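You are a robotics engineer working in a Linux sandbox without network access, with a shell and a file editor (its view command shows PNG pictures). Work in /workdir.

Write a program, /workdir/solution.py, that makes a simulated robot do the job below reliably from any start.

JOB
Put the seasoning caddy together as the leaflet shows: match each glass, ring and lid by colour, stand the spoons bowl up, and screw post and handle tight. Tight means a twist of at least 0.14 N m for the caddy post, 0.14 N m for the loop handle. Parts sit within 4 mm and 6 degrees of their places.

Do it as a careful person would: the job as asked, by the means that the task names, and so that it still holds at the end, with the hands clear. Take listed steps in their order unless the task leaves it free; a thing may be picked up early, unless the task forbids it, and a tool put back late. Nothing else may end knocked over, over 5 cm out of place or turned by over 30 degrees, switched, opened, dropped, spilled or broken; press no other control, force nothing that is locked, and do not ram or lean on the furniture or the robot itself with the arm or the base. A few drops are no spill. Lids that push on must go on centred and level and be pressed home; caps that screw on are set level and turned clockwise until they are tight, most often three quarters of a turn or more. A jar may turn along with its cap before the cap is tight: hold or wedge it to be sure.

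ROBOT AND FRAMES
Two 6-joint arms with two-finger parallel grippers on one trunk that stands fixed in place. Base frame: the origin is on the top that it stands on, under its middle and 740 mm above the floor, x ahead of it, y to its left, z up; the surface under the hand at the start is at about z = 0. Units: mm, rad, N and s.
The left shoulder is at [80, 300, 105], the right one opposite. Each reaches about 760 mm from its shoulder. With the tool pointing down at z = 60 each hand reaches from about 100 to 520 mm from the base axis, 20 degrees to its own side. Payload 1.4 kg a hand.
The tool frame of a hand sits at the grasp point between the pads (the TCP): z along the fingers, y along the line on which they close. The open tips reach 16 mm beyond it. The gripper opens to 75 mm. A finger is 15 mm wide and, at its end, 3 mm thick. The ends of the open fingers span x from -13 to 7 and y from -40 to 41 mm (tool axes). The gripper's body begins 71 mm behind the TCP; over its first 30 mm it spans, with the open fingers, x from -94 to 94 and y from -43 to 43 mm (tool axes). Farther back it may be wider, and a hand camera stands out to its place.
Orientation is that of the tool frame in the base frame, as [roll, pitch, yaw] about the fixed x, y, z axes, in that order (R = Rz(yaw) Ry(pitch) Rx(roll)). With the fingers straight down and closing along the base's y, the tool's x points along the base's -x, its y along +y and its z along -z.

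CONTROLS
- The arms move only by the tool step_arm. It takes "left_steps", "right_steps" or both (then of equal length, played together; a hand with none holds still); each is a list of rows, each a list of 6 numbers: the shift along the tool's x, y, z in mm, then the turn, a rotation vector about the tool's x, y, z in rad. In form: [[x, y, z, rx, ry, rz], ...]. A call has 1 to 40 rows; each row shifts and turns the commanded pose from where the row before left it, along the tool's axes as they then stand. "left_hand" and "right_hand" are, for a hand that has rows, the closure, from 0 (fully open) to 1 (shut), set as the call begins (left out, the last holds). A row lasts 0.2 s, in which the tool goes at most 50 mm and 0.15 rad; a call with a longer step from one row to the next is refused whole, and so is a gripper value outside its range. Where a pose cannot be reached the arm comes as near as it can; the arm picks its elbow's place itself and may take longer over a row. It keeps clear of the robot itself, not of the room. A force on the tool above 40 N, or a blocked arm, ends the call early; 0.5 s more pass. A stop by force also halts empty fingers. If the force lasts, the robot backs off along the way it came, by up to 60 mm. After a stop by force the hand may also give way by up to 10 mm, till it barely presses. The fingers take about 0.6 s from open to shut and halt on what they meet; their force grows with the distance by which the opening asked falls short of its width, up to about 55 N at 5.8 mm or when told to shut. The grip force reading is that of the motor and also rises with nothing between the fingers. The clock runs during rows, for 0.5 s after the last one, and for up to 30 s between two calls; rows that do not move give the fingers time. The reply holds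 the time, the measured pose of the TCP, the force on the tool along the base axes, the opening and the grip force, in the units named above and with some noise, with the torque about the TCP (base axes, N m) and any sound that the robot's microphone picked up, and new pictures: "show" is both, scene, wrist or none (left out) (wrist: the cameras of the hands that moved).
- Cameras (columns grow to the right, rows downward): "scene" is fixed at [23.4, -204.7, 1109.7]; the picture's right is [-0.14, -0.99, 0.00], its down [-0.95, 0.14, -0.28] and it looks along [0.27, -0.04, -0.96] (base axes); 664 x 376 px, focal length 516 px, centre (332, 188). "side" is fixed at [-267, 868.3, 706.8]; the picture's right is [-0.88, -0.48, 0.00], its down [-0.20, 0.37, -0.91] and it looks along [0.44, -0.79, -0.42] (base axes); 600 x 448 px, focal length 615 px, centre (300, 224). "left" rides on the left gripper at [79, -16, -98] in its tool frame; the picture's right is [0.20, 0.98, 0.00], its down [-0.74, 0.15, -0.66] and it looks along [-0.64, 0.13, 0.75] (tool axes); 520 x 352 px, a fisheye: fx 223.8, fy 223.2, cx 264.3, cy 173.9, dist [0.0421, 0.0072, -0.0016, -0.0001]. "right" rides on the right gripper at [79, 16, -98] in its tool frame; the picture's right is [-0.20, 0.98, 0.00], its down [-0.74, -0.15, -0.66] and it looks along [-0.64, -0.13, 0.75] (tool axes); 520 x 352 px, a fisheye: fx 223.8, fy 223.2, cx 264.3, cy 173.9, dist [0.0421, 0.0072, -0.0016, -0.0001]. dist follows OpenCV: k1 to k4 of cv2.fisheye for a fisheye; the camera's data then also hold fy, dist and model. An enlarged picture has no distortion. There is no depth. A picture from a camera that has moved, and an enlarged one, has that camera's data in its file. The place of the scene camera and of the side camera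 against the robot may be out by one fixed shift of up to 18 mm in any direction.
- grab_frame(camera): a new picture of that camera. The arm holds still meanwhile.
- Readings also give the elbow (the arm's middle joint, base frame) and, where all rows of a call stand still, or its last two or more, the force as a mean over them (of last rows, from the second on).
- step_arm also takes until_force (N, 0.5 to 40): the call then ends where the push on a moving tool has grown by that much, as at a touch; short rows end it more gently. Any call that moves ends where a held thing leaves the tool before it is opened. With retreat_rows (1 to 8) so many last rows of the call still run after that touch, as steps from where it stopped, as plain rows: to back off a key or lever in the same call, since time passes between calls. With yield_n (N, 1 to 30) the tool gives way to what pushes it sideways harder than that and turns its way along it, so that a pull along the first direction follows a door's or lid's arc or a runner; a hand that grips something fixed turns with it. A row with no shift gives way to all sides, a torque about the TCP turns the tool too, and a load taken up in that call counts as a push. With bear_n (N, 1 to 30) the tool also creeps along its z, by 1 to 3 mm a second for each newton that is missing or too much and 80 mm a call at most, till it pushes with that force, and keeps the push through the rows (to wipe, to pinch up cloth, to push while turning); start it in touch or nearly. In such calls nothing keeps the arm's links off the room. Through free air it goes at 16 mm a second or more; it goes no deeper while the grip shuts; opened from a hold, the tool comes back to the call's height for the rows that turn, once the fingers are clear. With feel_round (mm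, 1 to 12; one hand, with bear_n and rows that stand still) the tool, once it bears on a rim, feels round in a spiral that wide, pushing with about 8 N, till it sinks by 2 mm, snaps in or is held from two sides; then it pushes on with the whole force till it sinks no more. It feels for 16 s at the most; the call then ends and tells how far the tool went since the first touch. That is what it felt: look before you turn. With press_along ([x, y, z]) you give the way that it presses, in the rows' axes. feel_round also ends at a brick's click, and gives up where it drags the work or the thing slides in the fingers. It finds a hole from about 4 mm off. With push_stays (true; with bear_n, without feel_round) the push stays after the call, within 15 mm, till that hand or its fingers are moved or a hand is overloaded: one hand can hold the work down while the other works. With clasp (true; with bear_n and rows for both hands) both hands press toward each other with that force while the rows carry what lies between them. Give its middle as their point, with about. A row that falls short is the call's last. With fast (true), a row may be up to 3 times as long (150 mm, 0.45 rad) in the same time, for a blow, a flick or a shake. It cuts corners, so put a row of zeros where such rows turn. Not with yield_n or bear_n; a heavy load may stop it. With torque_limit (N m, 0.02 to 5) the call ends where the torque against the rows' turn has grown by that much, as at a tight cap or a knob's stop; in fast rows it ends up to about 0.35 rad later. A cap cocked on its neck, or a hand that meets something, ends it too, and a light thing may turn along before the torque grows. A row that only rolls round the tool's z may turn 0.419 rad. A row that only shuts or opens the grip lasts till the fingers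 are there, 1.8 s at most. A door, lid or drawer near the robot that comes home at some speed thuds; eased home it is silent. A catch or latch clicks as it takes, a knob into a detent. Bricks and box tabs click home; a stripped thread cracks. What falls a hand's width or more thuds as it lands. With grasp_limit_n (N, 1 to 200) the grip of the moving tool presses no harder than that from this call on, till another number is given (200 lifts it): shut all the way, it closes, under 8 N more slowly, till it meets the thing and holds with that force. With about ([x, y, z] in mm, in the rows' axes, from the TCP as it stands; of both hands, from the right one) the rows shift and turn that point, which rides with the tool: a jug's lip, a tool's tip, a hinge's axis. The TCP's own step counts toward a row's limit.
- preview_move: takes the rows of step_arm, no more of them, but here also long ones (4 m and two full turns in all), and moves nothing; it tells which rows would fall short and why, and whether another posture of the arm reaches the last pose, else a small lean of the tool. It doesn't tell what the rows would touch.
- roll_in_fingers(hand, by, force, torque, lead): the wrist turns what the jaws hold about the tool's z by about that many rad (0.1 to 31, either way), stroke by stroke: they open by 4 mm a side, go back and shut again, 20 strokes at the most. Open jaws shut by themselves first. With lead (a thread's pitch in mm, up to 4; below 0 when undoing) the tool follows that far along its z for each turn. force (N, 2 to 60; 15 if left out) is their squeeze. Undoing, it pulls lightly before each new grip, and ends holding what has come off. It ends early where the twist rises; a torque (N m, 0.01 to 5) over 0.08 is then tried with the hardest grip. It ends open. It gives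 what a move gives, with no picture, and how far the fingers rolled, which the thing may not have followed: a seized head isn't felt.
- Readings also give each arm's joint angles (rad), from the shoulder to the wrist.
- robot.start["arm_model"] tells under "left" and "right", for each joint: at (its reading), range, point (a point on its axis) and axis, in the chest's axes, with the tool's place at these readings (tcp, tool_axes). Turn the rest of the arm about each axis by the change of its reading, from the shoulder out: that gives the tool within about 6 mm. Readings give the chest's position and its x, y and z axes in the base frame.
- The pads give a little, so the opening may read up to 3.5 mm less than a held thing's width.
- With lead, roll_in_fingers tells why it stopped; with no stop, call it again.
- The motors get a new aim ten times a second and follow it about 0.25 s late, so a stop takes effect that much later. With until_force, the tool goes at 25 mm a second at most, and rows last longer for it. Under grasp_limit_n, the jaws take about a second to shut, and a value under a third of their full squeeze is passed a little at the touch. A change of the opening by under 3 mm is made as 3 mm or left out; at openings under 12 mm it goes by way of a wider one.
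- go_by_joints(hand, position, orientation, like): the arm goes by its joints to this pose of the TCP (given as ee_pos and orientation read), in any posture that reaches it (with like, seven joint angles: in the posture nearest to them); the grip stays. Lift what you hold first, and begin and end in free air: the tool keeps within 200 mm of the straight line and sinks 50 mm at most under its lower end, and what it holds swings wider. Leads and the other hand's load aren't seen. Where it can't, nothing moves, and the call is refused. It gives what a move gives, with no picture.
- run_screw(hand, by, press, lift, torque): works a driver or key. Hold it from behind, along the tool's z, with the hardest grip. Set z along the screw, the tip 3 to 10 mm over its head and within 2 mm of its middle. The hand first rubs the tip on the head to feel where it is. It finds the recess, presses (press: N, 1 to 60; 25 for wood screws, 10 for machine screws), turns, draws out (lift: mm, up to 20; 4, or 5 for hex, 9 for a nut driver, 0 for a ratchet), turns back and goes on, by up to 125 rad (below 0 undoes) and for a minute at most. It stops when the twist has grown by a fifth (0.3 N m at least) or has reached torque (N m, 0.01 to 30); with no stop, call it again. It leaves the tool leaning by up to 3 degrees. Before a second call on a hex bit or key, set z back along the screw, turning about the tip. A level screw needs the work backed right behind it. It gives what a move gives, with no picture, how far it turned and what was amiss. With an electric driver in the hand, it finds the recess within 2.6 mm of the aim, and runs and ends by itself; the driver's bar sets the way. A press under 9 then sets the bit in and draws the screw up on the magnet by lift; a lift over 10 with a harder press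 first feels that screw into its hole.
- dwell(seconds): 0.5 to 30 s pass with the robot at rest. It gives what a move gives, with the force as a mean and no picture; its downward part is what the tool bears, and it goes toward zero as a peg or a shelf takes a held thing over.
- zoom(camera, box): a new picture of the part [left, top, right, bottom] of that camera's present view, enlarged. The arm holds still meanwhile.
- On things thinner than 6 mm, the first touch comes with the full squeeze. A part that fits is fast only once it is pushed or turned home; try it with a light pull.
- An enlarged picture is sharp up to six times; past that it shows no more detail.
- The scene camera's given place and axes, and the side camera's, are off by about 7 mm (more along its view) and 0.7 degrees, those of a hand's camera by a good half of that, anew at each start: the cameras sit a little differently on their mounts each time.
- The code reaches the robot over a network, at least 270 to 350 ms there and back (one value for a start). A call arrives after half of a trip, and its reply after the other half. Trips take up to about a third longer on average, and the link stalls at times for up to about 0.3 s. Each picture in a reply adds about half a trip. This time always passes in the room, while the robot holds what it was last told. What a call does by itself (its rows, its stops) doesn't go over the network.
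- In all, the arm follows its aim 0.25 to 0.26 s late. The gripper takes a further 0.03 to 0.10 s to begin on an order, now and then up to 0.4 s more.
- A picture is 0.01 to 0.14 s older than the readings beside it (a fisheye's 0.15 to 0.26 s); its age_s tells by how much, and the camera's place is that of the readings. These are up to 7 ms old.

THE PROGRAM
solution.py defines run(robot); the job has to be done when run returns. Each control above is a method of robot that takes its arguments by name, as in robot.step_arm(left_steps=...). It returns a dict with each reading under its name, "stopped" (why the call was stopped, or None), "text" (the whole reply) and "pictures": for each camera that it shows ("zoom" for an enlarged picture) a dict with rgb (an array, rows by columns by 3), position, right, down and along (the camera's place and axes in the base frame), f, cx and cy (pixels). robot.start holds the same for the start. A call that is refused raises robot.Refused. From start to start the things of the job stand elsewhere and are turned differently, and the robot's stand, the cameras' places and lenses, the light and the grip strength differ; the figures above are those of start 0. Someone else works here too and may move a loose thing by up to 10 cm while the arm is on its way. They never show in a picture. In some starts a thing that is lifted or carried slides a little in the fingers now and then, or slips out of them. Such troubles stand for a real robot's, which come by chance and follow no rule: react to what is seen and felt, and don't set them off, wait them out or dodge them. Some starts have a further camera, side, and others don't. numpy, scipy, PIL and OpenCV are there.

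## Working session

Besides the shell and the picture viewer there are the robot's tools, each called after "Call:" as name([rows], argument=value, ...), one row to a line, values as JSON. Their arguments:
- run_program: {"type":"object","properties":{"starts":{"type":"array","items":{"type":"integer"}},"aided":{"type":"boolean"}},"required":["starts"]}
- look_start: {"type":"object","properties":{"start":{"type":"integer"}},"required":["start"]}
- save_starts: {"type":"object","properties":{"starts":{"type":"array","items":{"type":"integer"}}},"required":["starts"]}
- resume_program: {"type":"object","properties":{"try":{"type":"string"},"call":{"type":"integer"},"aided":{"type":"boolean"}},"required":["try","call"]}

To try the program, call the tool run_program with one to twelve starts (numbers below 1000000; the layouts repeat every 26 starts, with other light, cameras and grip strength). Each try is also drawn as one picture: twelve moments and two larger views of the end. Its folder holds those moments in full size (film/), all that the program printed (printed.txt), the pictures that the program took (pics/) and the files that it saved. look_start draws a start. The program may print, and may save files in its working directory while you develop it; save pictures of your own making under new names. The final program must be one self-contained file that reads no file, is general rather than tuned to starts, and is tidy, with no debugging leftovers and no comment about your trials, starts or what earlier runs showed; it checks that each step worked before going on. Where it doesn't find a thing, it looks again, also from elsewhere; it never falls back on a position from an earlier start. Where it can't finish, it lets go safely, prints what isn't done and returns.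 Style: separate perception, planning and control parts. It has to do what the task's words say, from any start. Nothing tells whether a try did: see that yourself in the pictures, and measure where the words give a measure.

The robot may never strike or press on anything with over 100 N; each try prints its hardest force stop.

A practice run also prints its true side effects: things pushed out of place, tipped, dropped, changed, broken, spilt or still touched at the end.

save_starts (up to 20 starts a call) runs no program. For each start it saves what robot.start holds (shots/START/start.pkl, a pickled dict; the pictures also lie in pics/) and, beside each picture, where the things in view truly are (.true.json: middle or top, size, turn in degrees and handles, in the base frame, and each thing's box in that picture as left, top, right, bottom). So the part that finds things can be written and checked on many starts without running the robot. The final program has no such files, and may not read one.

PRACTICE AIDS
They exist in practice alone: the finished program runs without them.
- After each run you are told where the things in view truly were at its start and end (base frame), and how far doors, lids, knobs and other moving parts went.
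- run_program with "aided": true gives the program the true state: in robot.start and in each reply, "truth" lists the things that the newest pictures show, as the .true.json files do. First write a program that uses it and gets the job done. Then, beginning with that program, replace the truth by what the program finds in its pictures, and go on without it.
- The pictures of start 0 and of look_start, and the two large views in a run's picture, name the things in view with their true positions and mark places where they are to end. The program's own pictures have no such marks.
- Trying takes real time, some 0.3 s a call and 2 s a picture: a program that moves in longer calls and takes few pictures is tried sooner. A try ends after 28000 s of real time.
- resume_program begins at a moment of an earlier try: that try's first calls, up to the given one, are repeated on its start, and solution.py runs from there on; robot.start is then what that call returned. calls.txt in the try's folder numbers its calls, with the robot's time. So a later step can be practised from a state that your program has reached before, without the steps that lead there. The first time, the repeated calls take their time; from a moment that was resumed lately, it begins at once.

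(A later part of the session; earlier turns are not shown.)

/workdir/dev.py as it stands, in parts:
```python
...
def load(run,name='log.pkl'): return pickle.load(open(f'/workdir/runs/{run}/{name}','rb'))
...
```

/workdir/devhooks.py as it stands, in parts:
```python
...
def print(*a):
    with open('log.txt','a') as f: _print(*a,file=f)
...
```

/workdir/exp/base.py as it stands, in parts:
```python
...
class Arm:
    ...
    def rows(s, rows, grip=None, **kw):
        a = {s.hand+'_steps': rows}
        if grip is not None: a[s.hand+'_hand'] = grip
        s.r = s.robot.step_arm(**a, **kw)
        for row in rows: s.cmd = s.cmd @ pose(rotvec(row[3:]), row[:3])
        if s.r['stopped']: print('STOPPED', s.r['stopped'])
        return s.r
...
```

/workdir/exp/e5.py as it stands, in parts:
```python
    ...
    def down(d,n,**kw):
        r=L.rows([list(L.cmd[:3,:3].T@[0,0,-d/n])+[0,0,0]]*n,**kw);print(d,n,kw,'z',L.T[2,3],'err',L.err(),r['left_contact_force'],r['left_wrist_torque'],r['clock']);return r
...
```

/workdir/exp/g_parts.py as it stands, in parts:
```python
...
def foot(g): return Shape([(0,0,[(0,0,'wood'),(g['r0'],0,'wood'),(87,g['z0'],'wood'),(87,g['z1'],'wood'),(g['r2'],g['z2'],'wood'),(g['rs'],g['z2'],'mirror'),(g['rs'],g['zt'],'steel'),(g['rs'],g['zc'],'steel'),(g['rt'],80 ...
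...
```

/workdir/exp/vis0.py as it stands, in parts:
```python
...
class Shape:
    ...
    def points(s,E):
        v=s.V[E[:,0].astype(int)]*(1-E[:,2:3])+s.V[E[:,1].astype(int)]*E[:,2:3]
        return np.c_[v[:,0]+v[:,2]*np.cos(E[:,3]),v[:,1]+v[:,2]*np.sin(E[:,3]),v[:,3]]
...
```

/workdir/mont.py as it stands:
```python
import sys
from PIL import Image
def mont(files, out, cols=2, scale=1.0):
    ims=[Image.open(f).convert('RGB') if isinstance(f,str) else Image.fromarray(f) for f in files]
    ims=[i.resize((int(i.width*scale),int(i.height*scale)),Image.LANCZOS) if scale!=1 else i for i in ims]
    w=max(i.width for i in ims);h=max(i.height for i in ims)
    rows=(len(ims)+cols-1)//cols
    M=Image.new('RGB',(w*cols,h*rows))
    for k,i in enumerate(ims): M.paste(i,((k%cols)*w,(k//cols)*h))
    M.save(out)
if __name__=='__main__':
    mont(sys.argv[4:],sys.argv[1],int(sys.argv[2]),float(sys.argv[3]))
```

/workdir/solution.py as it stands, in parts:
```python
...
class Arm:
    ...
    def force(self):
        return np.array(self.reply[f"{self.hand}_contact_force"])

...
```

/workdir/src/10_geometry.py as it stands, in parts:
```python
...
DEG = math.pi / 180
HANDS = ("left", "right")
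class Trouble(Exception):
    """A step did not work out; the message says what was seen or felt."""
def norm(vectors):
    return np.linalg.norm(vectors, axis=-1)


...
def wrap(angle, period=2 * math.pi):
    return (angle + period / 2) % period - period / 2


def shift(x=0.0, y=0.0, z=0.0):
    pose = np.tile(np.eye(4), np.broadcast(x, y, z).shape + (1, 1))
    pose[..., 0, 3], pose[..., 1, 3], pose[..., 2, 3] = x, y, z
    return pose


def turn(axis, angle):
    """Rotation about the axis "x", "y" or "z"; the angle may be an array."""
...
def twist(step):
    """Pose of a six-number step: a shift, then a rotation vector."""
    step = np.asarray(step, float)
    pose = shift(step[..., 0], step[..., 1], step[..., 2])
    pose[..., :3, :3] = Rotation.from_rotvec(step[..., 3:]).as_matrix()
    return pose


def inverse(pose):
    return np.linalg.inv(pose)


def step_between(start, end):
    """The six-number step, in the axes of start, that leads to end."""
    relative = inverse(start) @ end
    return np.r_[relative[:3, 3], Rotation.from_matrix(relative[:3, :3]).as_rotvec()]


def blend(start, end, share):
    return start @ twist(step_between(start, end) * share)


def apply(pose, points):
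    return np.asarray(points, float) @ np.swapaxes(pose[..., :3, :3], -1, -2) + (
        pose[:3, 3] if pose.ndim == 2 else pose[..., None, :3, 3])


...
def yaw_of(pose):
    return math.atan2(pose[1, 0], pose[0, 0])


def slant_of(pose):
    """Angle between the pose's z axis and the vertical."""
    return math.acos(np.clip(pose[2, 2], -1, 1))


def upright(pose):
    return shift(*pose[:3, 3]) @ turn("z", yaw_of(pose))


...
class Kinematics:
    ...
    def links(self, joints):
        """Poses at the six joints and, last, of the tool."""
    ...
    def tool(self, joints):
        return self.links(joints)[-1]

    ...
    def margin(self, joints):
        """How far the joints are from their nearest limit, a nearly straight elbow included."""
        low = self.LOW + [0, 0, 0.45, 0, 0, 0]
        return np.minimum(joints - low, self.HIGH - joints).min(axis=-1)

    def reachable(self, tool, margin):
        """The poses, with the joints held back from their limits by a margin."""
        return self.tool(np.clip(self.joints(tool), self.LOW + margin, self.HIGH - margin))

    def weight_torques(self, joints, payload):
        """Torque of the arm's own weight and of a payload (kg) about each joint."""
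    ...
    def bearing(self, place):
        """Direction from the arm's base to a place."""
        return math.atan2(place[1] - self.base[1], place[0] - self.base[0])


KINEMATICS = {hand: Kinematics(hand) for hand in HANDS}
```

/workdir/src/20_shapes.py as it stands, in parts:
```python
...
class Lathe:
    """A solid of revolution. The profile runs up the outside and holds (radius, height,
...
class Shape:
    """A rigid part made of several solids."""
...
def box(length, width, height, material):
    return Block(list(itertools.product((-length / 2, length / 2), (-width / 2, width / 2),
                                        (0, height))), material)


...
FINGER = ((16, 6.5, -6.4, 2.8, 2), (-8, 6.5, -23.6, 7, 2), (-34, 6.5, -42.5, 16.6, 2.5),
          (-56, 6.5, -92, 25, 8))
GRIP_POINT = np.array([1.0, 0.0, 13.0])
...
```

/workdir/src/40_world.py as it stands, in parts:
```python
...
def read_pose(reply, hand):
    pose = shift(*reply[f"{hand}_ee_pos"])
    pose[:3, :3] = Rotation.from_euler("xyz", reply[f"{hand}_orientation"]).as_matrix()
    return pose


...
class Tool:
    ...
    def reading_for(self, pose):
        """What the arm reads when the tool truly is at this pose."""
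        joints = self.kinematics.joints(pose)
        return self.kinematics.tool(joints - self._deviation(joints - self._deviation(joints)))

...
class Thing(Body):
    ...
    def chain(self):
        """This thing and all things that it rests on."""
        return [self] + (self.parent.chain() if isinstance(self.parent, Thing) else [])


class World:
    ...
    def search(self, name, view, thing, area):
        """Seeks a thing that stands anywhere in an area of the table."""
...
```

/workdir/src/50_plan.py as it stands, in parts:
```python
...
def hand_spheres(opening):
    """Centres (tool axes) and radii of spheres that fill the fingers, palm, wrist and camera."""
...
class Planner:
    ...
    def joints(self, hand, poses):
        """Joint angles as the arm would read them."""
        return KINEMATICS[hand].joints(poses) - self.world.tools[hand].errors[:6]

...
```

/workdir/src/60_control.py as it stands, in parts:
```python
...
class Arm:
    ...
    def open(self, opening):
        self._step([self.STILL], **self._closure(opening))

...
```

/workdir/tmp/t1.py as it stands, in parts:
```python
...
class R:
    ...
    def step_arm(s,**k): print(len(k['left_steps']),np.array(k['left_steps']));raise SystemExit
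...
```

```bash
cd /workdir && cat > tmp/p1.py <<'EOF'
exec(open('dev.py').read())
import pickle,re,collections
D=pickle.load(open('runs/018_start2/probe.pkl','rb'))
print(len(D));c=collections.Counter(re.sub(r'[-0-9.]+','#',d[5])[:260] for d in D)
for k,v in c.most_common(12): print(v,k)
EOF
python3 tmp/p1.py; cat dev.py | head -20
```

```text
700
543 every row is in reach
57 left hand would fall short: row # (row #: the arm would meet the robot's body; short by # mm and # rad; no clear posture reaches the last pose from here; it does with the tool turned by [#, #, #] rad about the base axes)
38 left hand would fall short: row # (row #: the arm would meet the robot's body; short by # mm and # rad; no clear posture reaches the last pose from here)
18 left hand would fall short: row # (row #: joint # at its end (# is at the shoulder); short by # mm and # rad; another posture of the arm reaches the last pose)
12 left hand would fall short: row #, # (row #: joint # at its end (# is at the shoulder); short by # mm and # rad; another posture of the arm reaches the last pose)
9 left hand would fall short: row # (row #: the arm would meet the robot's body; short by # mm and # rad; another posture of the arm reaches the last pose)
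6 left hand would fall short: row #, # (row #: joint # at its end (# is at the shoulder); short by # mm and # rad; no clear posture reaches the last pose from here)
6 left hand would fall short: row #, # (row #: the arm would meet the robot's body; short by # mm and # rad; another posture of the arm reaches the last pose)
4 left hand would fall short: row #, # (row #: the arm would meet the robot's body; short by # mm and # rad; no clear posture reaches the last pose from here)
3 left hand would fall short: row #, # (row #: joint # at its end (# is at the shoulder); short by # mm and # rad; no clear posture reaches the last pose from here; it does with the tool turned by [#, #, #] rad about the base axes)
2 left hand would fall short: row #, # (row #: joint #, # at its end (# is at the shoulder); short by # mm and # rad; another posture of the arm reaches the last pose)
1 left hand would fall short: row #, # (row #: the arm would meet the robot's body; short by # mm and # rad; no clear posture reaches the last pose from here; it does with the tool turned by [#, #, #] rad about the base axes)
import pickle,glob,time,sys,json
from mont import mont
def loadsrc(g,upto='99'):
    for f in sorted(glob.glob('/workdir/src/*.py')):
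        if f.split('/')[-1][:2]<=upto: exec(compile(open(f).read(),f,'exec'),g)
def load(run,name='log.pkl'): return pickle.load(open(f'/workdir/runs/{run}/{name}','rb'))
loadsrc(globals())
np.set_printoptions(precision=2, suppress=True, linewidth=170)
def truth(r,name): return [t for t in r['truth'] if name in t['name']]
def overlay(view,items,scene=(),scale=1,flip=False):
    im=cv2.resize(view.rgb,None,fx=scale,fy=scale,interpolation=cv2.INTER_CUBIC)
    for shape,pose in items:
        e=visible_edges(view.lens,shape,pose,[s for s in scene if s[0] is not shape])
        if not len(e.points): continue
        o,w=match_edges(view,e,1.3)
        for p,ww,oo in zip(e.pixels,w,o): cv2.circle(im,tuple((p*scale*16-8).astype(int)),12,(255,0,255) if ww>.06 and abs(oo)<1.2 else (0,0,0),-1,cv2.LINE_AA,4)
    return im[::-1,::-1].copy() if flip else im
def mkview(p): return View(p['rgb'],Lens.of(p),table_tone(p['rgb']))
from scipy.spatial import cKDTree
def bundle(items,make,g,free,rounds=5,tol=2.5):
```

```bash
cd /workdir && cat > tmp/p1.py <<'EOF'
exec(open('dev.py').read())
import pickle,re,collections
D=pickle.load(open('runs/018_start2/probe.pkl','rb'))
K=KINEMATICS['left'];rows=[]
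C,R=hand_spheres(75)
for pose,pl,h,t,g,text in D:
    if 'row 1' in text or 'at its end' in text: continue
    bad='body' in text
    m=re.search(r'short by ([0-9.]+) mm',text)
    c=apply(pose,C);own=norm(pl[:2]-K.base[:2])<200
    ax=K.base[:2] if own else np.zeros(2)
    d=norm(c[:,:2]-ax)-R
    L=K.links(K.joints(pose));q=K.joints(pose)
    wr=[norm(L[k][:2,3]-ax) for k in (3,4)]
    rows.append((own,bad,float(m.group(1)) if m else 0,d[c[:,2]<60].min() if (c[:,2]<60).any() else 999,d[(c[:,2]>=60)&(c[:,2]<150)].min() if ((c[:,2]>=60)&(c[:,2]<150)).any() else 999,d[c[:,2]>=150].min() if (c[:,2]>=150).any() else 999,*wr,L[4][2,3],norm(pl[:2]-ax),pl[2],wrap(h-K.bearing(pl))/DEG,t/DEG,K.bearing(pl)/DEG,g,q[1]/DEG))
A=np.array(rows);np.set_printoptions(precision=0)
for own in (1,0):
    B=A[A[:,0]==own];print('own',own,len(B),'bad',B[:,1].sum())
    for lo in range(-15,41,5):
        s=(B[:,14]>=lo)&(B[:,14]<lo+5);print(lo,s.sum(),B[s,1].sum(),end=' | ')
    print();b=B[B[:,1]==1];print('short low mid high wr3 wr4 z4 r z dh tilt bear g q2');print(b[np.argsort(-b[:,14])][:22,2:])
EOF
python3 tmp/p1.py
```

```text
own 1 430 bad 88.0
-15 18 8.0 | -10 26 16.0 | -5 21 12.0 | 0 32 12.0 | 5 23 11.0 | 10 31 13.0 | 15 68 11.0 | 20 12 0.0 | 25 18 3.0 | 30 22 0.0 | 35 41 0.0 | 40 118 2.0 | 
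short low mid high wr3 wr4 z4 r z dh tilt bear g q2
[[ 121.  138.  129.  116.  222.  216.  231.  175.   58.   60.   -7.  -92.   40.   -9.]
 [ 107.  999.  144.  112.  297.  269.  237.  167.   90.   32.  -23.  -91.   40.    7.]
 [   5.  110.   86.  119.  167.  158.  191.  158.   40. -110.  -21.  -64.   30.  -20.]
 [   8.  105.   75.   95.  130.  131.  210.  151.   40.  -60.   37.   88.   27.  -31.]
 [  15.  100.  100.   87.  217.  200.  198.  137.   40.   63.  -17.  -84.   25.   -8.]
 [   8.   83.   69.  108.  144.  144.  201.  130.   22.   81.    0.   50.   19.  -27.]
 [  27.   89.   77.  118.  153.  154.  202.  133.   22.   68.    1.  -89.   19.  -24.]
 [  20.   93.   80.  112.  142.  148.  206.  143.   22.   69.   10.  -85.   18.  -28.]
 [  90.  119.   99.  132.  175.  170.  207.  163.   40.  -99.  -11.  -77.   18.  -19.]
 [  11.   90.   76.  110.  154.  148.  188.  142.   22.  102.  -12.   48.   18.  -23.]
 [   7.   95.   80.  106.  135.  142.  206.  147.   22.   67.   18.  -68.   18.  -30.]
 [   9.   83.   62.   89.  122.  125.  224.  129.   40.   76.   20.  -16.   18.  -34.]
 [  22.   88.   81.   98.  187.  174.  183.  134.   22.  -80.  -15.   88.   18.  -14.]
 [  19.   80.   62.   88.  125.  124.  225.  124.   40.  -91.   14.   65.   17.  -34.]
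 [  24.   85.   62.   88.  117.  124.  224.  130.   40.   68.   20.   91.   16.  -36.]
 [   5.   71.   61.  104.  159.  141.  160.  135.   22.  114.  -28.  -53.   16.  -18.]
 [  12.  999.   62.   52.  193.  172.  244.   99.   90.   64.  -20.   47.   15.  -17.]
 [  22.   73.   75.   57.  245.  210.  193.  100.   58.   44.  -29.   63.   15.   -1.]
 [   8.   97.   75.   85.  103.  120.  201.  146.   22.   48.   28.   61.   14.  -39.]
 [  12.   73.   60.   86.  172.  156.  196.  117.   40.   87.  -18.   19.   14.  -19.]
 [  10.   84.   59.   85.  121.  121.  222.  127.   40.  107.    4.   15.   14.  -34.]
 [   6.   83.   59.   87.  119.  123.  243.  124.   58.  -76.   16.  -30.   14.  -36.]]
own 0 212 bad 11.0
-15 9 1.0 | -10 15 4.0 | -5 10 3.0 | 0 15 3.0 | 5 15 0.0 | 10 7 0.0 | 15 43 0.0 | 20 3 0.0 | 25 9 0.0 | 30 15 0.0 | 35 24 0.0 | 40 47 0.0 | 
short low mid high wr3 wr4 z4 r z dh tilt bear g q2
[[ 13.  42.  29.  61.  99.  97. 200.  92.  22. -20.  -2. -84.   4.  22.]
 [  8.  45.  39.  70. 124. 106. 169. 130.  22. -22. -23. -77.   2.  28.]
 [  5.  50.  36.  53.  89.  88. 207.  82.  22.  53.  12. -86.   0.   6.]
 [ 75.  48.  26.  55.  88.  94. 183. 106.  22. -86. -15. -91.  -3.  -1.]
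 [ 19.  83.  20.  47.  85.  83. 194. 137.  22. -73.  -8. -75.  -3.  17.]
 [ 12.  39.  16.  38.  74.  74. 225.  79.  40.  17.  18. -87.  -5.   5.]
 [ 21.  43.  19.  53.  89.  94. 206.  86.  22. -71.  19. -91.  -5.  21.]
 [ 25.  34.  15.  41.  88.  77. 175. 132.  22. -30. -20. -78.  -8.  21.]
 [ 14.  43.  30.  30.  82.  81. 224.  66.  40. 114.   8. -89.  -8.  11.]
 [ 13.  46.   6.  52. 123. 111. 203.  84.  22. -29.  26. -86.  -9.  -7.]
 [ 21.  39.  23.  66. 103. 103. 200.  61.  22.  64.  -1. -90. -12.  12.]]
```

```bash
cd /workdir && cat > tmp/p2.py <<'EOF'
exec(open('dev.py').read())
import pickle,re
from scipy.optimize import differential_evolution
D=pickle.load(open('runs/018_start2/probe.pkl','rb'))
K=KINEMATICS['left'];C,R=hand_spheres(75)
S=[(apply(d[0],C)-[*K.base[:2],0],'body' in d[5],d) for d in D if not('row 1' in d[5] or 'at its end' in d[5]) and norm(d[1][:2]-K.base[:2])<200]
X=np.array([s[0] for s in S]);y=np.array([s[1] for s in S])
def sd(p):
    x0,hx,hy,hz,r,h,xc=p
    d=np.stack([np.abs(X[...,0]-x0)-hx,np.abs(X[...,1])-hy,X[...,2]-hz],-1)
    b=norm(np.maximum(d,0))+np.minimum(d.max(-1),0)
    e=np.stack([np.hypot(X[...,0]-xc,X[...,1])-r,X[...,2]-h],-1);c=norm(np.maximum(e,0))+np.minimum(e.max(-1),0)
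    return (np.minimum(b,c)-R).min(1)
def loss(p):
    g=sd(p);return np.log1p(np.minimum(np.where(y,np.maximum(g+1,0),np.maximum(1-g,0)),30)).sum()
r=differential_evolution(loss,[(-30,30),(10,90),(50,170),(5,160),(30,100),(40,220),(-20,30)],seed=0,maxiter=60,popsize=12);print(r.x,r.fun)
g=sd(r.x);print('bad g',np.sort(g[y])[::-1][:16]);print('good g',np.sort(g[~y])[:16])
for i in np.flatnonzero(y&(g>3)):
    d=S[i][2];print(g[i].round(),(d[1]-[*K.base[:2],0]).round(),round(wrap(d[2]-K.bearing(d[1]))/DEG),round(d[3]/DEG),(K.joints(d[0])/DEG).round(),d[5][70:110])
EOF
python3 tmp/p2.py
```

```text
[  6.59  34.31  95.76  55.87  64.42 104.58   3.96] 53.85772442086697
bad g [81.52 56.75 47.07 42.16 41.56 30.89 22.69 19.55  8.05  6.31  4.09  1.9   1.21  1.12  1.04  0.58]
good g [-19.68 -18.42  -9.91  -2.97  -2.66  -1.09   0.1    0.19   0.94   1.     1.     1.07   1.21   1.23   1.43   1.64]
47.0 [106.  69.  90.] -10 14 [-33. -38. 134.  70.  88. -10.] 's body; short by 14.0 mm and 0.0 rad; n
82.0 [   2. -191.   58.] 12 -18 [ 86.  12. 111.  76.  88.   7.] 's body; short by 130.0 mm and 0.157 rad
31.0 [108.  29.  90.] -14 13 [-15. -41. 135.  73.  87. -13.] 's body; short by 17.0 mm and 0.0 rad; n
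6.0 [  6. 151.  40.] -60 37 [-117.  -31.  146.   65.   53.  -89.] 's body; short by 8.0 mm and 0.0 rad; no
4.0 [ 44. -91.  58.] -5 -5 [ 66. -22. 136.  72.  90.  -3.] 's body; short by 18.0 mm and 0.0 rad; n
42.0 [  22. -134.   90.] -22 -24 [ 90.   2. 116.  85.  95. -11.] 's body; short by 82.0 mm and 0.122 rad;
57.0 [  -2. -167.   90.] 32 -23 [ 78.   7. 111.  84.  82.  18.] 's body; short by 107.0 mm and 0.157 rad
42.0 [  -6. -175.   58.] 60 -7 [ 76.  -9. 127.  67.  85.  45.] 's body; short by 121.0 mm and 0.0 rad; 
23.0 [ 66. -62.  90.] 3 3 [ 42. -35. 133.  78.  90.   2.] 's body; short by 8.0 mm and 0.0 rad; no
20.0 [  36. -159.   40.] -99 -11 [104. -19. 140.  63. 100. -71.] 's body; short by 90.0 mm and 0.0 rad; a
8.0 [  69. -142.   40.] -110 -21 [104. -20. 144.  63. 110. -69.] 's body; short by 5.0 mm and 0.0 rad; no
```

```bash
cd /workdir && cat > tmp/p3.py <<'EOF'
exec(open('tmp/p2.py').read().split('def loss')[0])
def sd2(h2,r2):
    e=np.stack([np.hypot(X[...,0],X[...,1])-r2,X[...,2]-h2],-1);c=norm(np.maximum(e,0))+np.minimum(e.max(-1),0)
    return np.minimum(sd([6,35,97,57,66,106,4]),(c-R).min(1))
short=np.array([float((re.search(r'short by ([0-9.]+) mm',s[2][5]) or [0,0])[1]) for s in S])
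for h2,r2 in ((170,62),(200,50),(220,45),(260,45),(220,55),(260,35)):
    g=sd2(h2,r2);k=y&(short<70);print(h2,r2,'bad',np.sort(g[k])[::-1][:6].round(1),'good rejected',(g[~y]<3).sum(),'of',(~y).sum())
EOF
python3 tmp/p3.py
python3 - <<'EOF'
import json,glob,numpy as np
for s in range(13):
    T=json.load(open(glob.glob(f'/workdir/shots/{s}/pics/*scene.true.json')[0]))
    T=T if isinstance(T,list) else T.get('things',T)
    o=[]
    for t in T:
        c=np.array(t.get('centre',t.get('middle')))
        r=min(np.hypot(c[0]-60,c[1]-y) for y in (300,-300))
        if r<175 or np.hypot(*c[:2])<150:o.append((t['name'],c[:2].astype(int).tolist(),int(r)))
    print(s,o)
EOF
```

```text
170 62 bad [12.   6.4  4.6 -0.2 -1.1 -2.1] good rejected 59 of 342
200 50 bad [ 6.4  4.6 -0.2 -0.8 -1.1 -2. ] good rejected 57 of 342
220 45 bad [ 6.4  4.6 -0.2 -0.8 -1.1 -2. ] good rejected 57 of 342
260 45 bad [ 6.4  4.6 -0.2 -0.8 -1.1 -2. ] good rejected 59 of 342
220 55 bad [ 6.4  4.6 -0.2 -0.8 -1.1 -2. ] good rejected 72 of 342
260 35 bad [ 6.4  4.6  1.1 -0.2 -0.3 -0.8] good rejected 48 of 342
0 [('yellow lid', [114, 22], 283)]
1 [('fish sauce glass', [121, 46], 261), ('yellow lid', [141, 183], 142), ('vinegar glass', [185, -329], 128), ('green lid', [82, -435], 136)]
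2 [('fish sauce glass', [174, 260], 120), ('yellow lid', [150, 360], 108), ('green lid', [226, -273], 168)]
3 [('yellow lid', [214, 248], 162), ('green lid', [183, -258], 129)]
4 []
5 []
6 [('yellow lid', [208, 271], 150), ('green lid', [197, -301], 137)]
7 [('yellow lid', [194, 294], 134), ('green lid', [180, -273], 123)]
8 [('vinegar glass', [166, -219], 133), ('green lid', [183, -331], 126)]
9 [('yellow lid', [109, 157], 151), ('vinegar glass', [190, -253], 138)]
10 [('green lid', [153, -204], 133), ('caddy post', [177, 430], 174)]
11 [('green lid', [192, -260], 137)]
12 [('yellow lid', [103, 148], 157), ('vinegar glass', [161, -328], 104), ('caddy post', [189, 270], 132)]
```

```bash
cd /workdir && tail -6 runs/017_start1/trace.txt | cut -c1-200; cat runs/017_start1/printed.txt; ls runs/017_start1/film; python3 mont.py tmp/m.png 2 1 runs/017_start1/v0040.jpg $(ls runs/017_start1/film/* | tail -1)
```

```text
36 step_arm clock 89.8 dt 4.0 real 3.1 cpu 0.4 left rows 10 {'until_force': 14} pos [301.8 272.1  53.4] lag [0.27 0.23 3.14] F [0.4, 0.2, -0.3] M [0.02, 0.01, 0.01] open 43.9
37 step_arm clock 90.9 dt 1.1 real 1.4 cpu 0.0 left rows 1 {} pos [301.3 272.4  51. ] lag [-0.23  0.53  2.44] F [0.6, -0.5, 1.2] M [-0.01, -0.01, 0.02] open 43.9
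38 step_arm clock 92.8 dt 1.9 real 1.9 cpu 0.0 left rows 1 {'grasp_limit_n': 45, 'left_hand': 1.0} pos [301.1 272.6  49.3] lag [-0.43  0.73  0.74] F [0.9, 0.6, 1.0] M [-0.04, 0.03, -0.02] open 21.0
39 step_arm clock 94.9 dt 2.1 real 3.1 cpu 0.0 left rows 6 {} pos [297.9 273.1  87.7] lag [-3.37  0.52 -6.34] F [0.7, -0.2, -1.7] M [0.02, -0.01, -0.01] open 20.8
40 zoom clock 94.9 dt 0.0 real 2.0 cpu 0.0 left
41 step_arm clock 99.1 dt 4.2 real 5.6 cpu 0.3 left rows 18 {} pos [339.1  29.7 149.3] lag [ 76.37 156.57   5.54] F [-0.7, 1.1, -1.8] M [0.02, -0.03, -0.02] open 0.0
00_0s.png
01_7s.png
02_15s.png
03_34s.png
04_39s.png
05_45s.png
06_58s.png
07_63s.png
08_76s.png
09_82s.png
10_95s.png
11_99s.png
```

View /workdir/tmp/m.png

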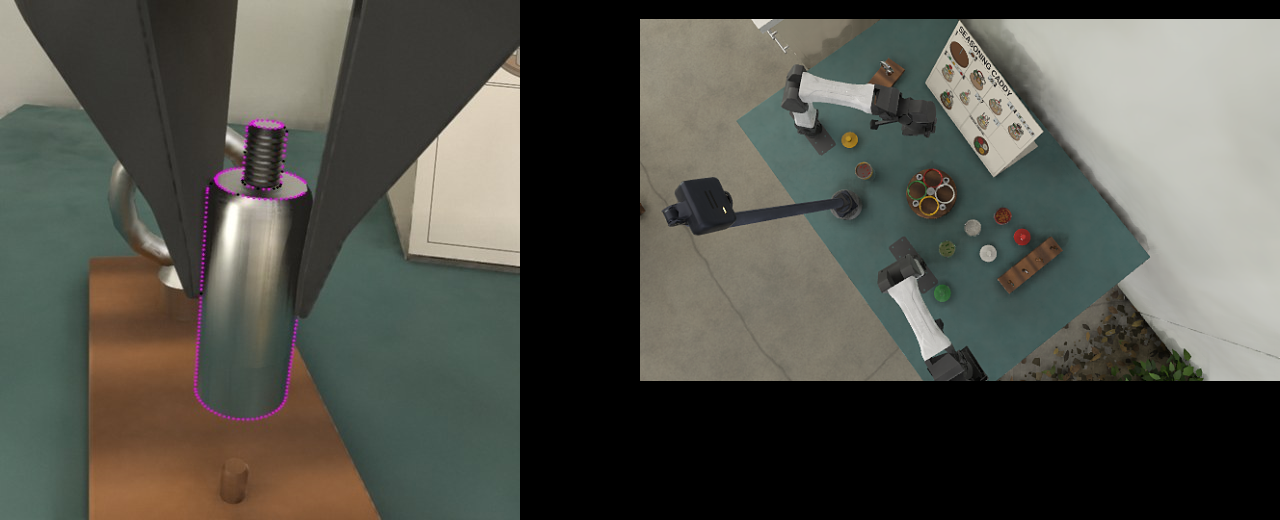

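```bash
cd /workdir && cp -r src tmp/src_v1 && cat > src/50_plan.py <<'EOF'


# ======================================================================================
# Planning: clearance, grasps and routes
# ======================================================================================

JOINT_MARGIN, LOWEST_GRIP = 2.5 * DEG, 9.0


def column(*steps):
    """A stack of cylinders, each given by its radius and the height of its top."""
    bottoms = [0] + [top for _, top in steps]
    corners = [corner for (radius, top), bottom in zip(steps, bottoms)
               for corner in ((radius, bottom), (radius, top))]
    return Lathe([(*corner, HAND) for corner in [(0, 0), *corners, (0, bottoms[-1])]])


# The room that the robot keeps free round its trunk and round the base of each arm.
ROBOT_PARTS = [(Shape(column((58, 60), (35, 600))), np.eye(4))] + [
    (Shape(column((66, 106), (45, 220)), box(70, 194, 57, HAND)), shift(5) @ shift(*arm.base[:2]))
    for arm in KINEMATICS.values()]


def hand_spheres(opening):
    """Centres (tool axes) and radii of spheres that fill the fingers, palm, wrist and camera."""
    spheres, table = [], np.array(FINGER[::-1], float)
    for z in (14.5, 10, 5, -1, -8, -16, -25, -34, -43, -52):
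        near, far, thick, thin = (np.interp(z, table[:, 0], values) for values in table.T[1:])
        for share in np.linspace(0, 1, 2 + int((near - far) / 11)):
            radius = (thick + share * (thin - thick)) / 2
            x = near - radius + share * (far - near + 2 * radius)
            spheres += [(x, side * (opening / 2 + radius), z, radius) for side in (-1, 1)]
    spheres += [(x, y, -71, 12) for x in np.linspace(-84, -2, 6) for y in np.linspace(-33, 33, 5)]
    spheres += [(x, side * (opening / 2 + 16), -60, 9) for x in np.linspace(-84, 0, 6)
                for side in (-1, 1)]
    spheres += [(-44, 0, z, 36) for z in (-105, -135, -165)] + [(-82, 0, -98, 20)]
    spheres += [(x, 0, -112, 14) for x in (5, 25, 45, 62)] + [(85, y, -105, 21) for y in (-16, 16)]
    spheres = np.array(spheres, float)
    return spheres[:, :3], spheres[:, 3]


def gaps(centres, radii, obstacles, enough=40.0):
    """For each row of spheres, the least gap to the obstacles, up to enough."""
    gap = np.full(centres.shape[:-1], enough)
    radii = np.broadcast_to(radii, gap.shape)
    for shape, pose in obstacles:
        near = norm(centres - apply(pose, shape.centre)) < shape.radius + radii + enough
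        if near.any():
            distance = shape.distance(apply(inverse(pose), centres[near])) - radii[near]
            gap[near] = np.minimum(gap[near], distance)
    return gap.min(axis=-1)


def heading_of(tool):
    return np.arctan2(-tool[..., 0, 1], tool[..., 1, 1])


def tilt_of(tool):
    return np.arctan2(-tool[..., 2, 0], -tool[..., 2, 2])


def grip_pose(place, heading, tilt):
    """Tool pose that has the finger ends at a place."""
    return shift(*place) @ attitude(heading, tilt) @ shift(*-GRIP_POINT)


def is_lying(pose):
    return slant_of(pose) > 14 * DEG


@dataclass
class Grip:
    """A way to take a part: at which height on its axis, how wide it is there, and, unless
    it is round, along which direction of its own the hand heads."""
    height: float
    width: float
    direction: float = None
    penalty: float = 0.0

    @property
    def pick_opening(self):
        return min(75.0, self.width + 22)

    @property
    def release_opening(self):
        return min(75.0, self.width + 9)

    def place(self, pose):
        """Where the finger ends go for a part at this pose."""
        return np.maximum(apply(pose, [0, 0, self.height]), [-np.inf, -np.inf, LOWEST_GRIP])

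    def headings(self, pose):
        """The two headings that suit a part at this pose, or None if all do."""
        if is_lying(pose):
            return math.atan2(pose[1, 2], pose[0, 2]) + np.array([0, math.pi])
        return None if self.direction is None else yaw_of(pose) + self.direction + np.array([0, math.pi])


@dataclass
class Seat:
    """Where a part belongs: its place on a base (None: the table), how deep it goes in, what
    to look at to find the place, and how closely the part has to be lined up with it."""
    base: Thing
    place: tuple
    depth: float
    landmarks: tuple
    tolerance: float = 0.9
    push: float = 5.0
    drop: float = 0.0
    threaded: bool = False
    attitude: np.ndarray = None

    @property
    def position(self):
        return np.array(self.place, float) if self.base is None else apply(self.base.pose, self.place)

    def pose(self, spin=0.0, height=0.0):
        """The part's pose on the seat, turned and raised; without an attitude it is upright."""
        rest = np.eye(4) if self.attitude is None else self.attitude
        return shift(*self.position + [0, 0, height]) @ turn("z", spin) @ rest

    def spin_cost(self, spin):
        return 8 * wrap(spin)**2 * (self.attitude is not None)

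    def lifts(self):
        """Heights over the seat through which the hand has to bring the part straight down."""
        return np.linspace(self.drop, max(self.depth + 10, self.drop + 30), 4)


@dataclass
class Pick:
    """How one hand is to take a part."""
    hand: str
    grip: Grip
    heading: float
    tilt: float
    cost: float = 0.0


@dataclass
class Swing:
    """The range of headings through which a hand can turn a part, clockwise from first to last,
    and how it can come down on the part and rise from it."""
    tilt: float
    first: float
    last: float
    entry: Pick


class Planner:
    """Judges tool poses by reach and clearance in the world as it is estimated."""

    TILT_STEP = 5 * DEG
    TILTS = np.arange(-11, 19) * TILT_STEP
    SPINS = np.arange(-18, 18) * 10 * DEG

    def __init__(self, world):
        self.world = world

    def obstacles(self, *without):
        """All that stands about, apart from things in a hand."""
        return [(thing.shape, thing.pose) for thing in self.world.things
                if thing.found and thing not in without and thing.chain()[-1].parent is None]

    def joints(self, hand, poses):
        """Joint angles as the arm would read them."""
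        return KINEMATICS[hand].joints(poses) - self.world.tools[hand].errors[:6]

    def reach(self, hand, poses):
        return KINEMATICS[hand].margin(self.joints(hand, poses))

    def within_limits(self, hand, poses):
        """The poses, with the wrist swung out as far as its limits demand."""
        kinematics, offsets = KINEMATICS[hand], self.world.tools[hand].errors[:6]
        joints = np.clip(self.joints(hand, poses), kinematics.LOW + 0.8 * JOINT_MARGIN,
                         kinematics.HIGH - 0.8 * JOINT_MARGIN)
        return kinematics.tool(joints + offsets)

    def clearance(self, hand, poses, opening, obstacles, load=None):
        """Least gap of hand, forearm and load (a thing in the hand) at each of the tool poses.
        The robot keeps clear of itself by its readings, so that gap is reckoned from these."""
        kinematics = KINEMATICS[hand]
        centres, radii = hand_spheres(opening)
        may_touch_table = 10.0 * (centres[:, 2] > 0)
        if load is not None:
            centres = np.vstack([centres, apply(load.local, load.shape.points[::2])])
        radii = np.r_[radii, np.full(len(centres) - len(radii), 2.0), [42] * 5]

        def spheres(joints):
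            links = kinematics.links(joints)
            elbow, wrist, knuckle = (links[k][..., :3, 3] for k in (2, 3, 4))
            arm = [wrist + share * (elbow - wrist) for share in (0, 0.2, 0.4)]
            arm += [(knuckle + wrist) / 2, knuckle + 45 * links[3][..., :3, 0]]
            return np.concatenate([apply(links[-1], centres), np.stack(arm, axis=-2)], axis=-2)

        true, read = spheres(kinematics.joints(poses)), spheres(self.joints(hand, poses))
        table = true[..., 2] - radii + np.pad(may_touch_table, (0, len(radii) - len(may_touch_table)))
        return np.min([table.min(axis=-1), gaps(true, radii, obstacles),
                       2 * gaps(read, radii, ROBOT_PARTS, 22.0) - 4], axis=0)

    def costs(self, hand, poses, opening, lifts, obstacles, own=(), margin=JOINT_MARGIN):
        """Cost of each tool pose, from which the hand also rises by the lifts. own are the
        obstacles that the open fingers may pass closely."""
        raised = shift(z=np.reshape(lifts, (-1,) + (1,) * (poses.ndim - 2))) @ poses
        reach = self.reach(hand, raised).min(axis=0)
        usable, gap = reach > margin, np.zeros(reach.shape)
        for level in raised:
            if usable.any():
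                here = self.clearance(hand, level[usable], opening, obstacles)
                gap[usable] = np.minimum(here, np.where(gap[usable] > 0, gap[usable], np.inf))
                usable &= gap > 1.0
        if own and usable.any():
            gap[usable] = np.minimum(gap[usable], self.clearance(hand, poses[usable], opening + 30, own) + 4)
        roll = self.joints(hand, poses)[..., 5]
        cost = (30 / np.maximum(gap, 0.1) + 8 * DEG / np.maximum(reach, 1e-3) + 0.5 * roll**2
                + 4 * (tilt_of(poses) - 15 * DEG)**2)
        return np.where(usable & (gap > 1.0), cost, np.inf)

    def headings(self, hand, place):
        return KINEMATICS[hand].bearing(place) + np.arange(-11, 12) * 10 * DEG

    def stances(self, hand, place, headings, *details):
        """Cost of each tilt (rows) and heading (columns) for having the finger ends at a place."""
        return self.costs(hand, grip_pose(place, headings[None], self.TILTS[:, None]), *details)

    # ---- picking and placing ----------------------------------------------------------

    def pick(self, part, pose, grips, seat, tried=()):
        """The best way to take a part at this pose so that the same hand can bring it to a seat,
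        or None. Ways that were tried before are shunned."""
        obstacles, best = self.obstacles(part), None
        righting = slant_of(pose) - slant_of(seat.pose())
        for hand, grip in itertools.product(HANDS, grips):
            source, target = grip.place(pose), grip.place(seat.pose())
            headings, ends = grip.headings(pose), self.headings(hand, target)
            headings = self.headings(hand, source) if headings is None else headings
            taking = self.stances(hand, source, headings, grip.pick_opening, (0, 20, 45, 65),
                                  obstacles, [(part.shape, pose)])
            if not np.isfinite(taking).any():
                continue
            placing = self.stances(hand, target, ends, grip.release_opening, seat.lifts(), obstacles)
            for row, index in np.argwhere(np.isfinite(taking)):
                heading, tilt = headings[index], self.TILTS[row]
                leaning = math.cos(heading - math.atan2(pose[1, 2], pose[0, 2]))
                later = row + round(leaning * righting / self.TILT_STEP)
                if not 0 <= later < len(self.TILTS):
                    continue
                spins = ends - heading - yaw_of(seat.pose() @ inverse(pose))
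                cost = taking[row, index] + (placing[later] + seat.spin_cost(spins)).min() + grip.penalty
                cost += sum(5 * math.exp(-(wrap(heading - old.heading)**2 + (tilt - old.tilt)**2) / 0.2)
                            for old in tried if old.hand == hand)
                if cost < (np.inf if best is None else best.cost):
                    best = Pick(hand, grip, heading, tilt, cost)
        return best

    def spin(self, hand, load, grip, seat):
        """The best turn about the vertical at which to seat the load, or None."""
        costs = self.costs(hand, seat.pose(self.SPINS) @ inverse(load.local), grip.release_opening,
                           seat.lifts(), self.obstacles(), margin=0.3 * JOINT_MARGIN)
        costs = costs + seat.spin_cost(self.SPINS)
        return self.SPINS[costs.argmin()] if np.isfinite(costs.min()) else None

    def table_seats(self, part):
        """Free spots on the table where a part can rest as it does now, the handiest first."""
        spots = np.mgrid[190:390:40, -360:361:40, 20:21].reshape(3, -1).T.astype(float)
        room = gaps(spots[:, None], part.shape.radius, self.obstacles(part) + ROBOT_PARTS, 70.0)
        out = np.min([norm(spots[:, :2] - arm.base[:2]) for arm in KINEMATICS.values()], axis=0)
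        worth = room - 0.2 * np.abs(out - 270) - 0.05 * norm(spots - part.pose[:3, 3])
        worth[room < 20] = -np.inf
        lying = is_lying(part.pose) and part.chain()[-1].parent is None
        rest = part.rest_pose(slant_of(part.pose) if lying else 0.0)
        while np.isfinite(worth.max()):
            spot = spots[worth.argmax()] * [1, 1, 0]
            worth[norm(spots[:, :2] - spot[:2]) < 110] = -np.inf
            for spin in np.arange(4) * math.pi / 2 if lying else (None,):
                yield Seat(None, tuple(spot), 0.0, (), tolerance=5.0,
                           attitude=None if spin is None else turn("z", spin) @ rest)

    def detour(self, part, grips, seat, tried):
        """A way to take a part to a spot on the table from which it can go on to its seat."""
        for spot in itertools.islice(self.table_seats(part), 12):
            if self.pick(part, spot.pose(), grips, seat) is not None:
                first = self.pick(part, part.pose, grips, spot, tried)
                if first is not None:
                    return first, spot
        raise Trouble(f"no hand can bring the {part.name} to its place")

    def swing(self, part, grips, nearby):
        """The best way to turn a seated part; a hand that is nearby is preferred."""
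        obstacles, best, best_worth = self.obstacles(part), None, -np.inf
        loose = Grip(grips[0].height, max(grip.width for grip in grips))
        place, is_round = loose.place(part.pose), grips[0].direction is None
        for hand in HANDS:
            headings = self.headings(hand, place)
            entries = self.stances(hand, place, headings, loose.pick_opening, (0, 20, 45, 65), obstacles)
            row, index = np.unravel_index(entries.argmin(), entries.shape)
            entry = Pick(hand, loose, headings[index], self.TILTS[row], entries.min())
            turning = self.stances(hand, place, headings, loose.pick_opening, (-6, 6), obstacles)
            for tilt, usable in zip(self.TILTS, np.isfinite(turning + entry.cost)):
                run = np.flatnonzero(usable)
                for run in np.split(run, np.flatnonzero(np.diff(run) > 1) + 1) if usable[index] else ():
                    sweep = headings[run[-1]] - headings[run[0]]
                    used = min(sweep if is_round else (sweep + 1e-6) // (math.pi / 2) * math.pi / 2, math.pi)
                    worth = used + 0.3 * (sweep - used) - 1.5 * (abs(tilt) + tilt**2) + 0.25 * (hand in nearby)
                    if index in run and used > 40 * DEG and worth > best_worth:
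                        middle = (headings[run[-1]] + headings[run[0]]) / 2
                        best, best_worth = Swing(tilt, middle + used / 2, middle - used / 2, entry), worth
        if best is None:
            raise Trouble(f"no hand can turn the {part.name}")
        return best

    # ---- routes -----------------------------------------------------------------------

    @staticmethod
    def _sweep(hand, start, end, height, radius):
        """Poses that rise from start, swing round the arm's base at a height, keeping within a
        range of radii, and come down to end; and how far along the way each of them is."""
        kinematics, corners = KINEMATICS[hand], []
        for pose in (start, end):
            bearing = kinematics.bearing(pose[:3, 3])
            corners.append([bearing, norm(pose[:2, 3] - kinematics.base[:2]), pose[2, 3],
                            bearing + wrap(heading_of(pose) - bearing)])
        (bearing_a, out_a, z_a, heading_a), (bearing_b, out_b, z_b, heading_b) = corners
        high_a, high_b = max(z_a, height), max(z_b, height)
        stops = np.array([(0, out_a, z_a), (0, out_a, min(high_a, z_a + 30)),
                          (0, np.clip(out_a, *radius), high_a), (1, np.clip(out_b, *radius), high_b),
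                          (1, out_b, min(high_b, z_b + 30)), (1, out_b, z_b)])
        swing = abs(bearing_b - bearing_a) * max(out_a, out_b) + 200 * abs(heading_b - heading_a)
        tilting = step_between(start, turn("z", heading_a - heading_b) @ end) * [0, 0, 0, 1, 1, 1]
        length = np.r_[0, np.cumsum(norm(np.diff(stops, axis=0) * [swing + 200 * norm(tilting), 1, 1]))]
        along = np.unique(np.r_[np.linspace(0, length[-1], 2 + int(length[-1] / 15)), length])
        share, out, z = (np.interp(along, length, values) for values in stops.T)
        bearing = bearing_a + share * (bearing_b - bearing_a)
        poses = turn("z", share * (heading_b - heading_a)) @ start @ twist(np.outer(share, tilting))
        poses[:, :3, 3] = np.c_[kinematics.base[0] + out * np.cos(bearing),
                                kinematics.base[1] + out * np.sin(bearing), z]
        return poses, along

    def route(self, hand, start, end, load=None, wanted=25.0):
        """The lowest path that keeps well clear and does not tip a filled load."""
        obstacles, opening = self.obstacles(), self.world.openings[hand]
        at_start, at_end = self.clearance(hand, np.array([start, end]), opening, obstacles, load)
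        least_reach = min(1 * DEG, self.reach(hand, np.array([start, end])).min() - 0.1 * DEG)
        best, best_lack, lowest = None, 0.7 * wanted, min(start[2, 3], end[2, 3])
        for height in np.arange(lowest, max(340, lowest + 1), 20):
            effort = 0.02 * (height - lowest)
            for radius in ((0, 800), (0, 420), (0, 330), (230, 800), (0, 240)):
                if best_lack <= effort:
                    break
                poses, along = self._sweep(hand, start, end, height, radius)
                poses[1:-1] = self.within_limits(hand, poses[1:-1])
                tipped = load in self.world.glasses.values() and (
                    (poses[1:] @ load.local)[:, 2, 2].min() < math.cos(12 * DEG))
                if tipped or self.reach(hand, poses).min() < least_reach:
                    continue
                allowed = np.minimum(at_start + 0.3 * along, at_end + 0.3 * (along[-1] - along)) - 1
                gap = self.clearance(hand, poses, opening, obstacles, load)
                lack = max(0.0, (np.minimum(allowed, wanted) - gap).max()) + effort
                if lack < best_lack and gap.min() > min(at_start, at_end, 8) - 3:
                    best, best_lack = poses, lack
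        if best is None:
            raise Trouble(f"no clear way for the {hand} arm")
        return best

    def clearest(self, hand, poses, opening, load=None):
        """The first of these poses that leaves ample room, or else the roomiest."""
        poses = self.within_limits(hand, poses)
        gap = self.clearance(hand, poses, opening, self.obstacles(), load)
        gap[self.reach(hand, poses) < 1 * DEG] = -np.inf
        return poses[(np.minimum(gap, 22) - 0.3 * np.arange(len(gap))).argmax()]

    def lookout(self, hand, pose, opening, distance):
        """A clear pose drawn back from this one, from which the camera sees the same place."""
        shares = np.array([0.7, 0.5, 0.3, 0.0, 0.0])
        lifts = distance * np.array([0.5, 0.65, 0.8, 1.0, 0.4])
        return self.clearest(hand, shift(z=lifts) @ pose @ shift(z=-distance * shares), opening)

    def hover(self, hand, load, seat, spin):
        """A clear pose for the load a little over its seat, out from the middle of the caddy."""
        outward = (seat.position - self.world.foot.pose[:3, 3]) * [1, 1, 0]
        outward = outward / max(norm(outward), 40.0)
        offsets = [out * outward + [0, 0, seat.depth + up] for up in (24, 40, 60) for out in (0, 9, 18)]
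        poses = shift(*np.transpose(offsets)) @ seat.pose(spin) @ inverse(load.local)
        return self.clearest(hand, poses, self.world.openings[hand], load)

    @staticmethod
    def parking(hand):
        side = -KINEMATICS[hand].sign
        return shift(60, 600 * side, 230) @ attitude(side * math.pi / 2, 25 * DEG)

    @staticmethod
    def viewpoints(hand):
        """Tool poses from which the hand's camera overlooks its part of the table."""
        base, side = KINEMATICS[hand].base, -KINEMATICS[hand].sign
        bearings = side * np.array([45, 0, -45]) * DEG
        return shift(base[0] + 260 * np.cos(bearings), base[1] + 260 * np.sin(bearings), 220) @ attitude(
            bearings, 15 * DEG)
EOF
cat > src/60_control.py <<'EOF'


# ======================================================================================
# Control
# ======================================================================================

def pose_distance(first, second):
    """Distance between poses in mm, with a turn counted by its arc at the arm's length."""
    step = step_between(first, second)
    return math.hypot(norm(step[:3]), 300 * norm(step[3:]))


class Arm:
    """Drives one arm. Poses given to it are true ones; command is the pose that the motors aim
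    at, in terms of the readings."""

    FRICTION_BAND = np.array([0.22, 0.55, 0.5, 0.35, 0.3, 0.3]) * DEG
    STIFFNESS = np.array([100.0, 110.0, 110.0, 18.0, 14.0, 14.0])
    STILL = [0.0] * 6

    def __init__(self, robot, world, hand):
        self.robot, self.world, self.hand = robot, world, hand
        self.tool, self.reply = world.tools[hand], robot.start
        self.command, self.load, self.grip = self.tool.reading, None, None

    @property
    def pose(self):
        return self.tool.pose

    @property
    def opening(self):
        return self.reply[f"{self.hand}_opening"]

    def _step(self, rows, **options):
        try:
            self.reply = self.robot.step_arm(**{f"{self.hand}_steps": rows}, **options)
        except self.robot.Refused as refusal:
            raise Trouble(f"a move of the {self.hand} arm was refused: {refusal}") from refusal
        self.tool.reading = read_pose(self.reply, self.hand)
        self.world.openings[self.hand] = self.opening
        return self.reply["stopped"] or ("out of reach" in self.reply["text"] and "out of reach")

    def _drive(self, commands, may_stop=False, **options):
        """Sends the rows that lead through these commands; tells whether a touch or twist that
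        was asked for stopped them. Any other stop is trouble."""
        longest = np.array([48.0, 0.145]) * (3 if options.get("fast") else 1)
        path = [self.command]
        for command in commands:
            start = path[-1]
            step = step_between(start, self.tool.kinematics.reachable(command, 0.5 * DEG))
            count = max(1, math.ceil((norm(step.reshape(2, 3)) / longest).max()))
            path += [start @ twist(step * (k + 1) / count) for k in range(count)]
        for first in range(0, len(path) - 1, 40):
            pairs = list(zip(path[first:first + 40], path[first + 1:]))
            stopped = self._step([step_between(*pair).round(5).tolist() for pair in pairs], **options)
            self.command = pairs[-1][1]
            if stopped:
                passed = [blend(*pair, share) for pair in pairs for share in np.linspace(0, 1, 6)]
                if "now the measured" in self.reply["text"]:
                    passed = [self.tool.reading]
                self.command = min(passed, key=lambda pose: pose_distance(pose, self.tool.reading))
                if not (may_stop and "asked" in stopped):
                    raise Trouble(f"the {self.hand} arm was stopped: {stopped}")
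                return True
        return False

    def _closure(self, opening):
        return {} if opening is None else {f"{self.hand}_hand": float(np.clip(1 - opening / 75, 0, 1))}

    def _command_for(self, pose):
        """The command under which the arm, sagging under its load, rests at a pose."""
        kinematics = self.tool.kinematics
        joints = kinematics.joints(self.tool.reading_for(pose))
        load = kinematics.weight_torques(joints, self.tool.payload) - kinematics.weight_torques(joints, 0)
        return kinematics.tool(joints - load / self.STIFFNESS)

    def _timed(self, poses, speed, steady=False):
        """Commands, one for each row, along a path; unless steady, it starts and ends gently."""
        path = [self.command] + [self._command_for(pose) for pose in poses]
        lengths = [pose_distance(*pair) + 1e-6 for pair in zip(path, path[1:])]
        along = np.r_[0, np.cumsum(lengths)]
        count = math.ceil(along[-1] / (0.2 * speed) + 0.5)
        clock = np.arange(1, count + 1) / count
        progress = clock if steady else clock - 0.4 * np.sin(2 * math.pi * clock) / (2 * math.pi)
        places = np.interp(progress * along[-1], along, np.arange(len(path)))
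        index = np.minimum(places.astype(int), len(lengths) - 1)
        return [blend(path[k], path[k + 1], place - k) for k, place in zip(index, places)]

    def _tremor(self, command, rows):
        """Commands that shake the joints less and less, which takes out their friction."""
        kinematics = self.tool.kinematics
        swings = 2.4 * (1 - np.arange(rows + 1) / rows) * (-1)**np.arange(rows + 1)
        return list(kinematics.tool(kinematics.joints(command) + np.outer(swings, self.FRICTION_BAND)))

    def follow(self, poses, speed=150.0, opening=None, steady=False, **options):
        """Moves along true poses at about this speed (mm/s)."""
        return self._drive(self._timed(poses, speed, steady), **self._closure(opening), **options)

    def settle(self, poses, tolerance, speed=60.0, tries=2, rows=8, **options):
        """Moves along the poses and comes to rest exactly at the last one."""
        tip = GRIP_POINT if self.load is None else self.load.local[:3, 3]
        for attempt in range(tries):
            approach = [] if attempt else self._timed(poses, speed)
            self._drive(approach + self._tremor(self._command_for(poses[-1]), rows), **options)
            error = apply(self.pose, tip) - apply(poses[-1], tip)
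            self.command = shift(*error * (0.8 if norm(error) > 2 else 0.6)) @ self.command
            if norm(error[:2]) < tolerance and abs(error[2]) < 2.5:
                break

    def lower(self, pose):
        """Goes down to a pose, ready to stop at a touch, and makes up for the arm's trailing."""
        self.follow([shift(z=-1.5) @ pose], 25.0, until_force=12)
        trailing = self.pose[2, 3] - pose[2, 3]
        if trailing > 2.5:
            self._drive([shift(z=-min(trailing, 6)) @ self.command])

    def press(self, pose, force):
        """Goes down toward a pose and beyond it until it meets this force."""
        return self.follow([pose, shift(z=-10 - 3 * force) @ pose], 25.0, until_force=force, may_stop=True)

    def wiggle(self, pose, radius):
        """Pushes toward a pose while circling round it, to find a hole or to free a jam."""
        share = np.linspace(0, 1, 19)
        angle, out = 6 * math.pi * share, radius * np.minimum(1, 2.5 * np.minimum(share + 0.1, 1 - share))
        self._drive([self._command_for(place @ pose)
                     for place in shift(out * np.cos(angle), out * np.sin(angle))])

    def relax(self):
        """Stops pushing on whatever the tool is touching."""
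        if pose_distance(self.command, self.tool.reading) > 4:
            self._drive([blend(self.command, self.tool.reading, 0.8)])

    def open(self, opening):
        self._step([self.STILL], **self._closure(opening))

    def close(self, force):
        """Shuts the fingers with this force and gives the width between them."""
        self._step([self.STILL], grasp_limit_n=force, **self._closure(0))
        return self.opening
EOF
```

```text
(no output)
```

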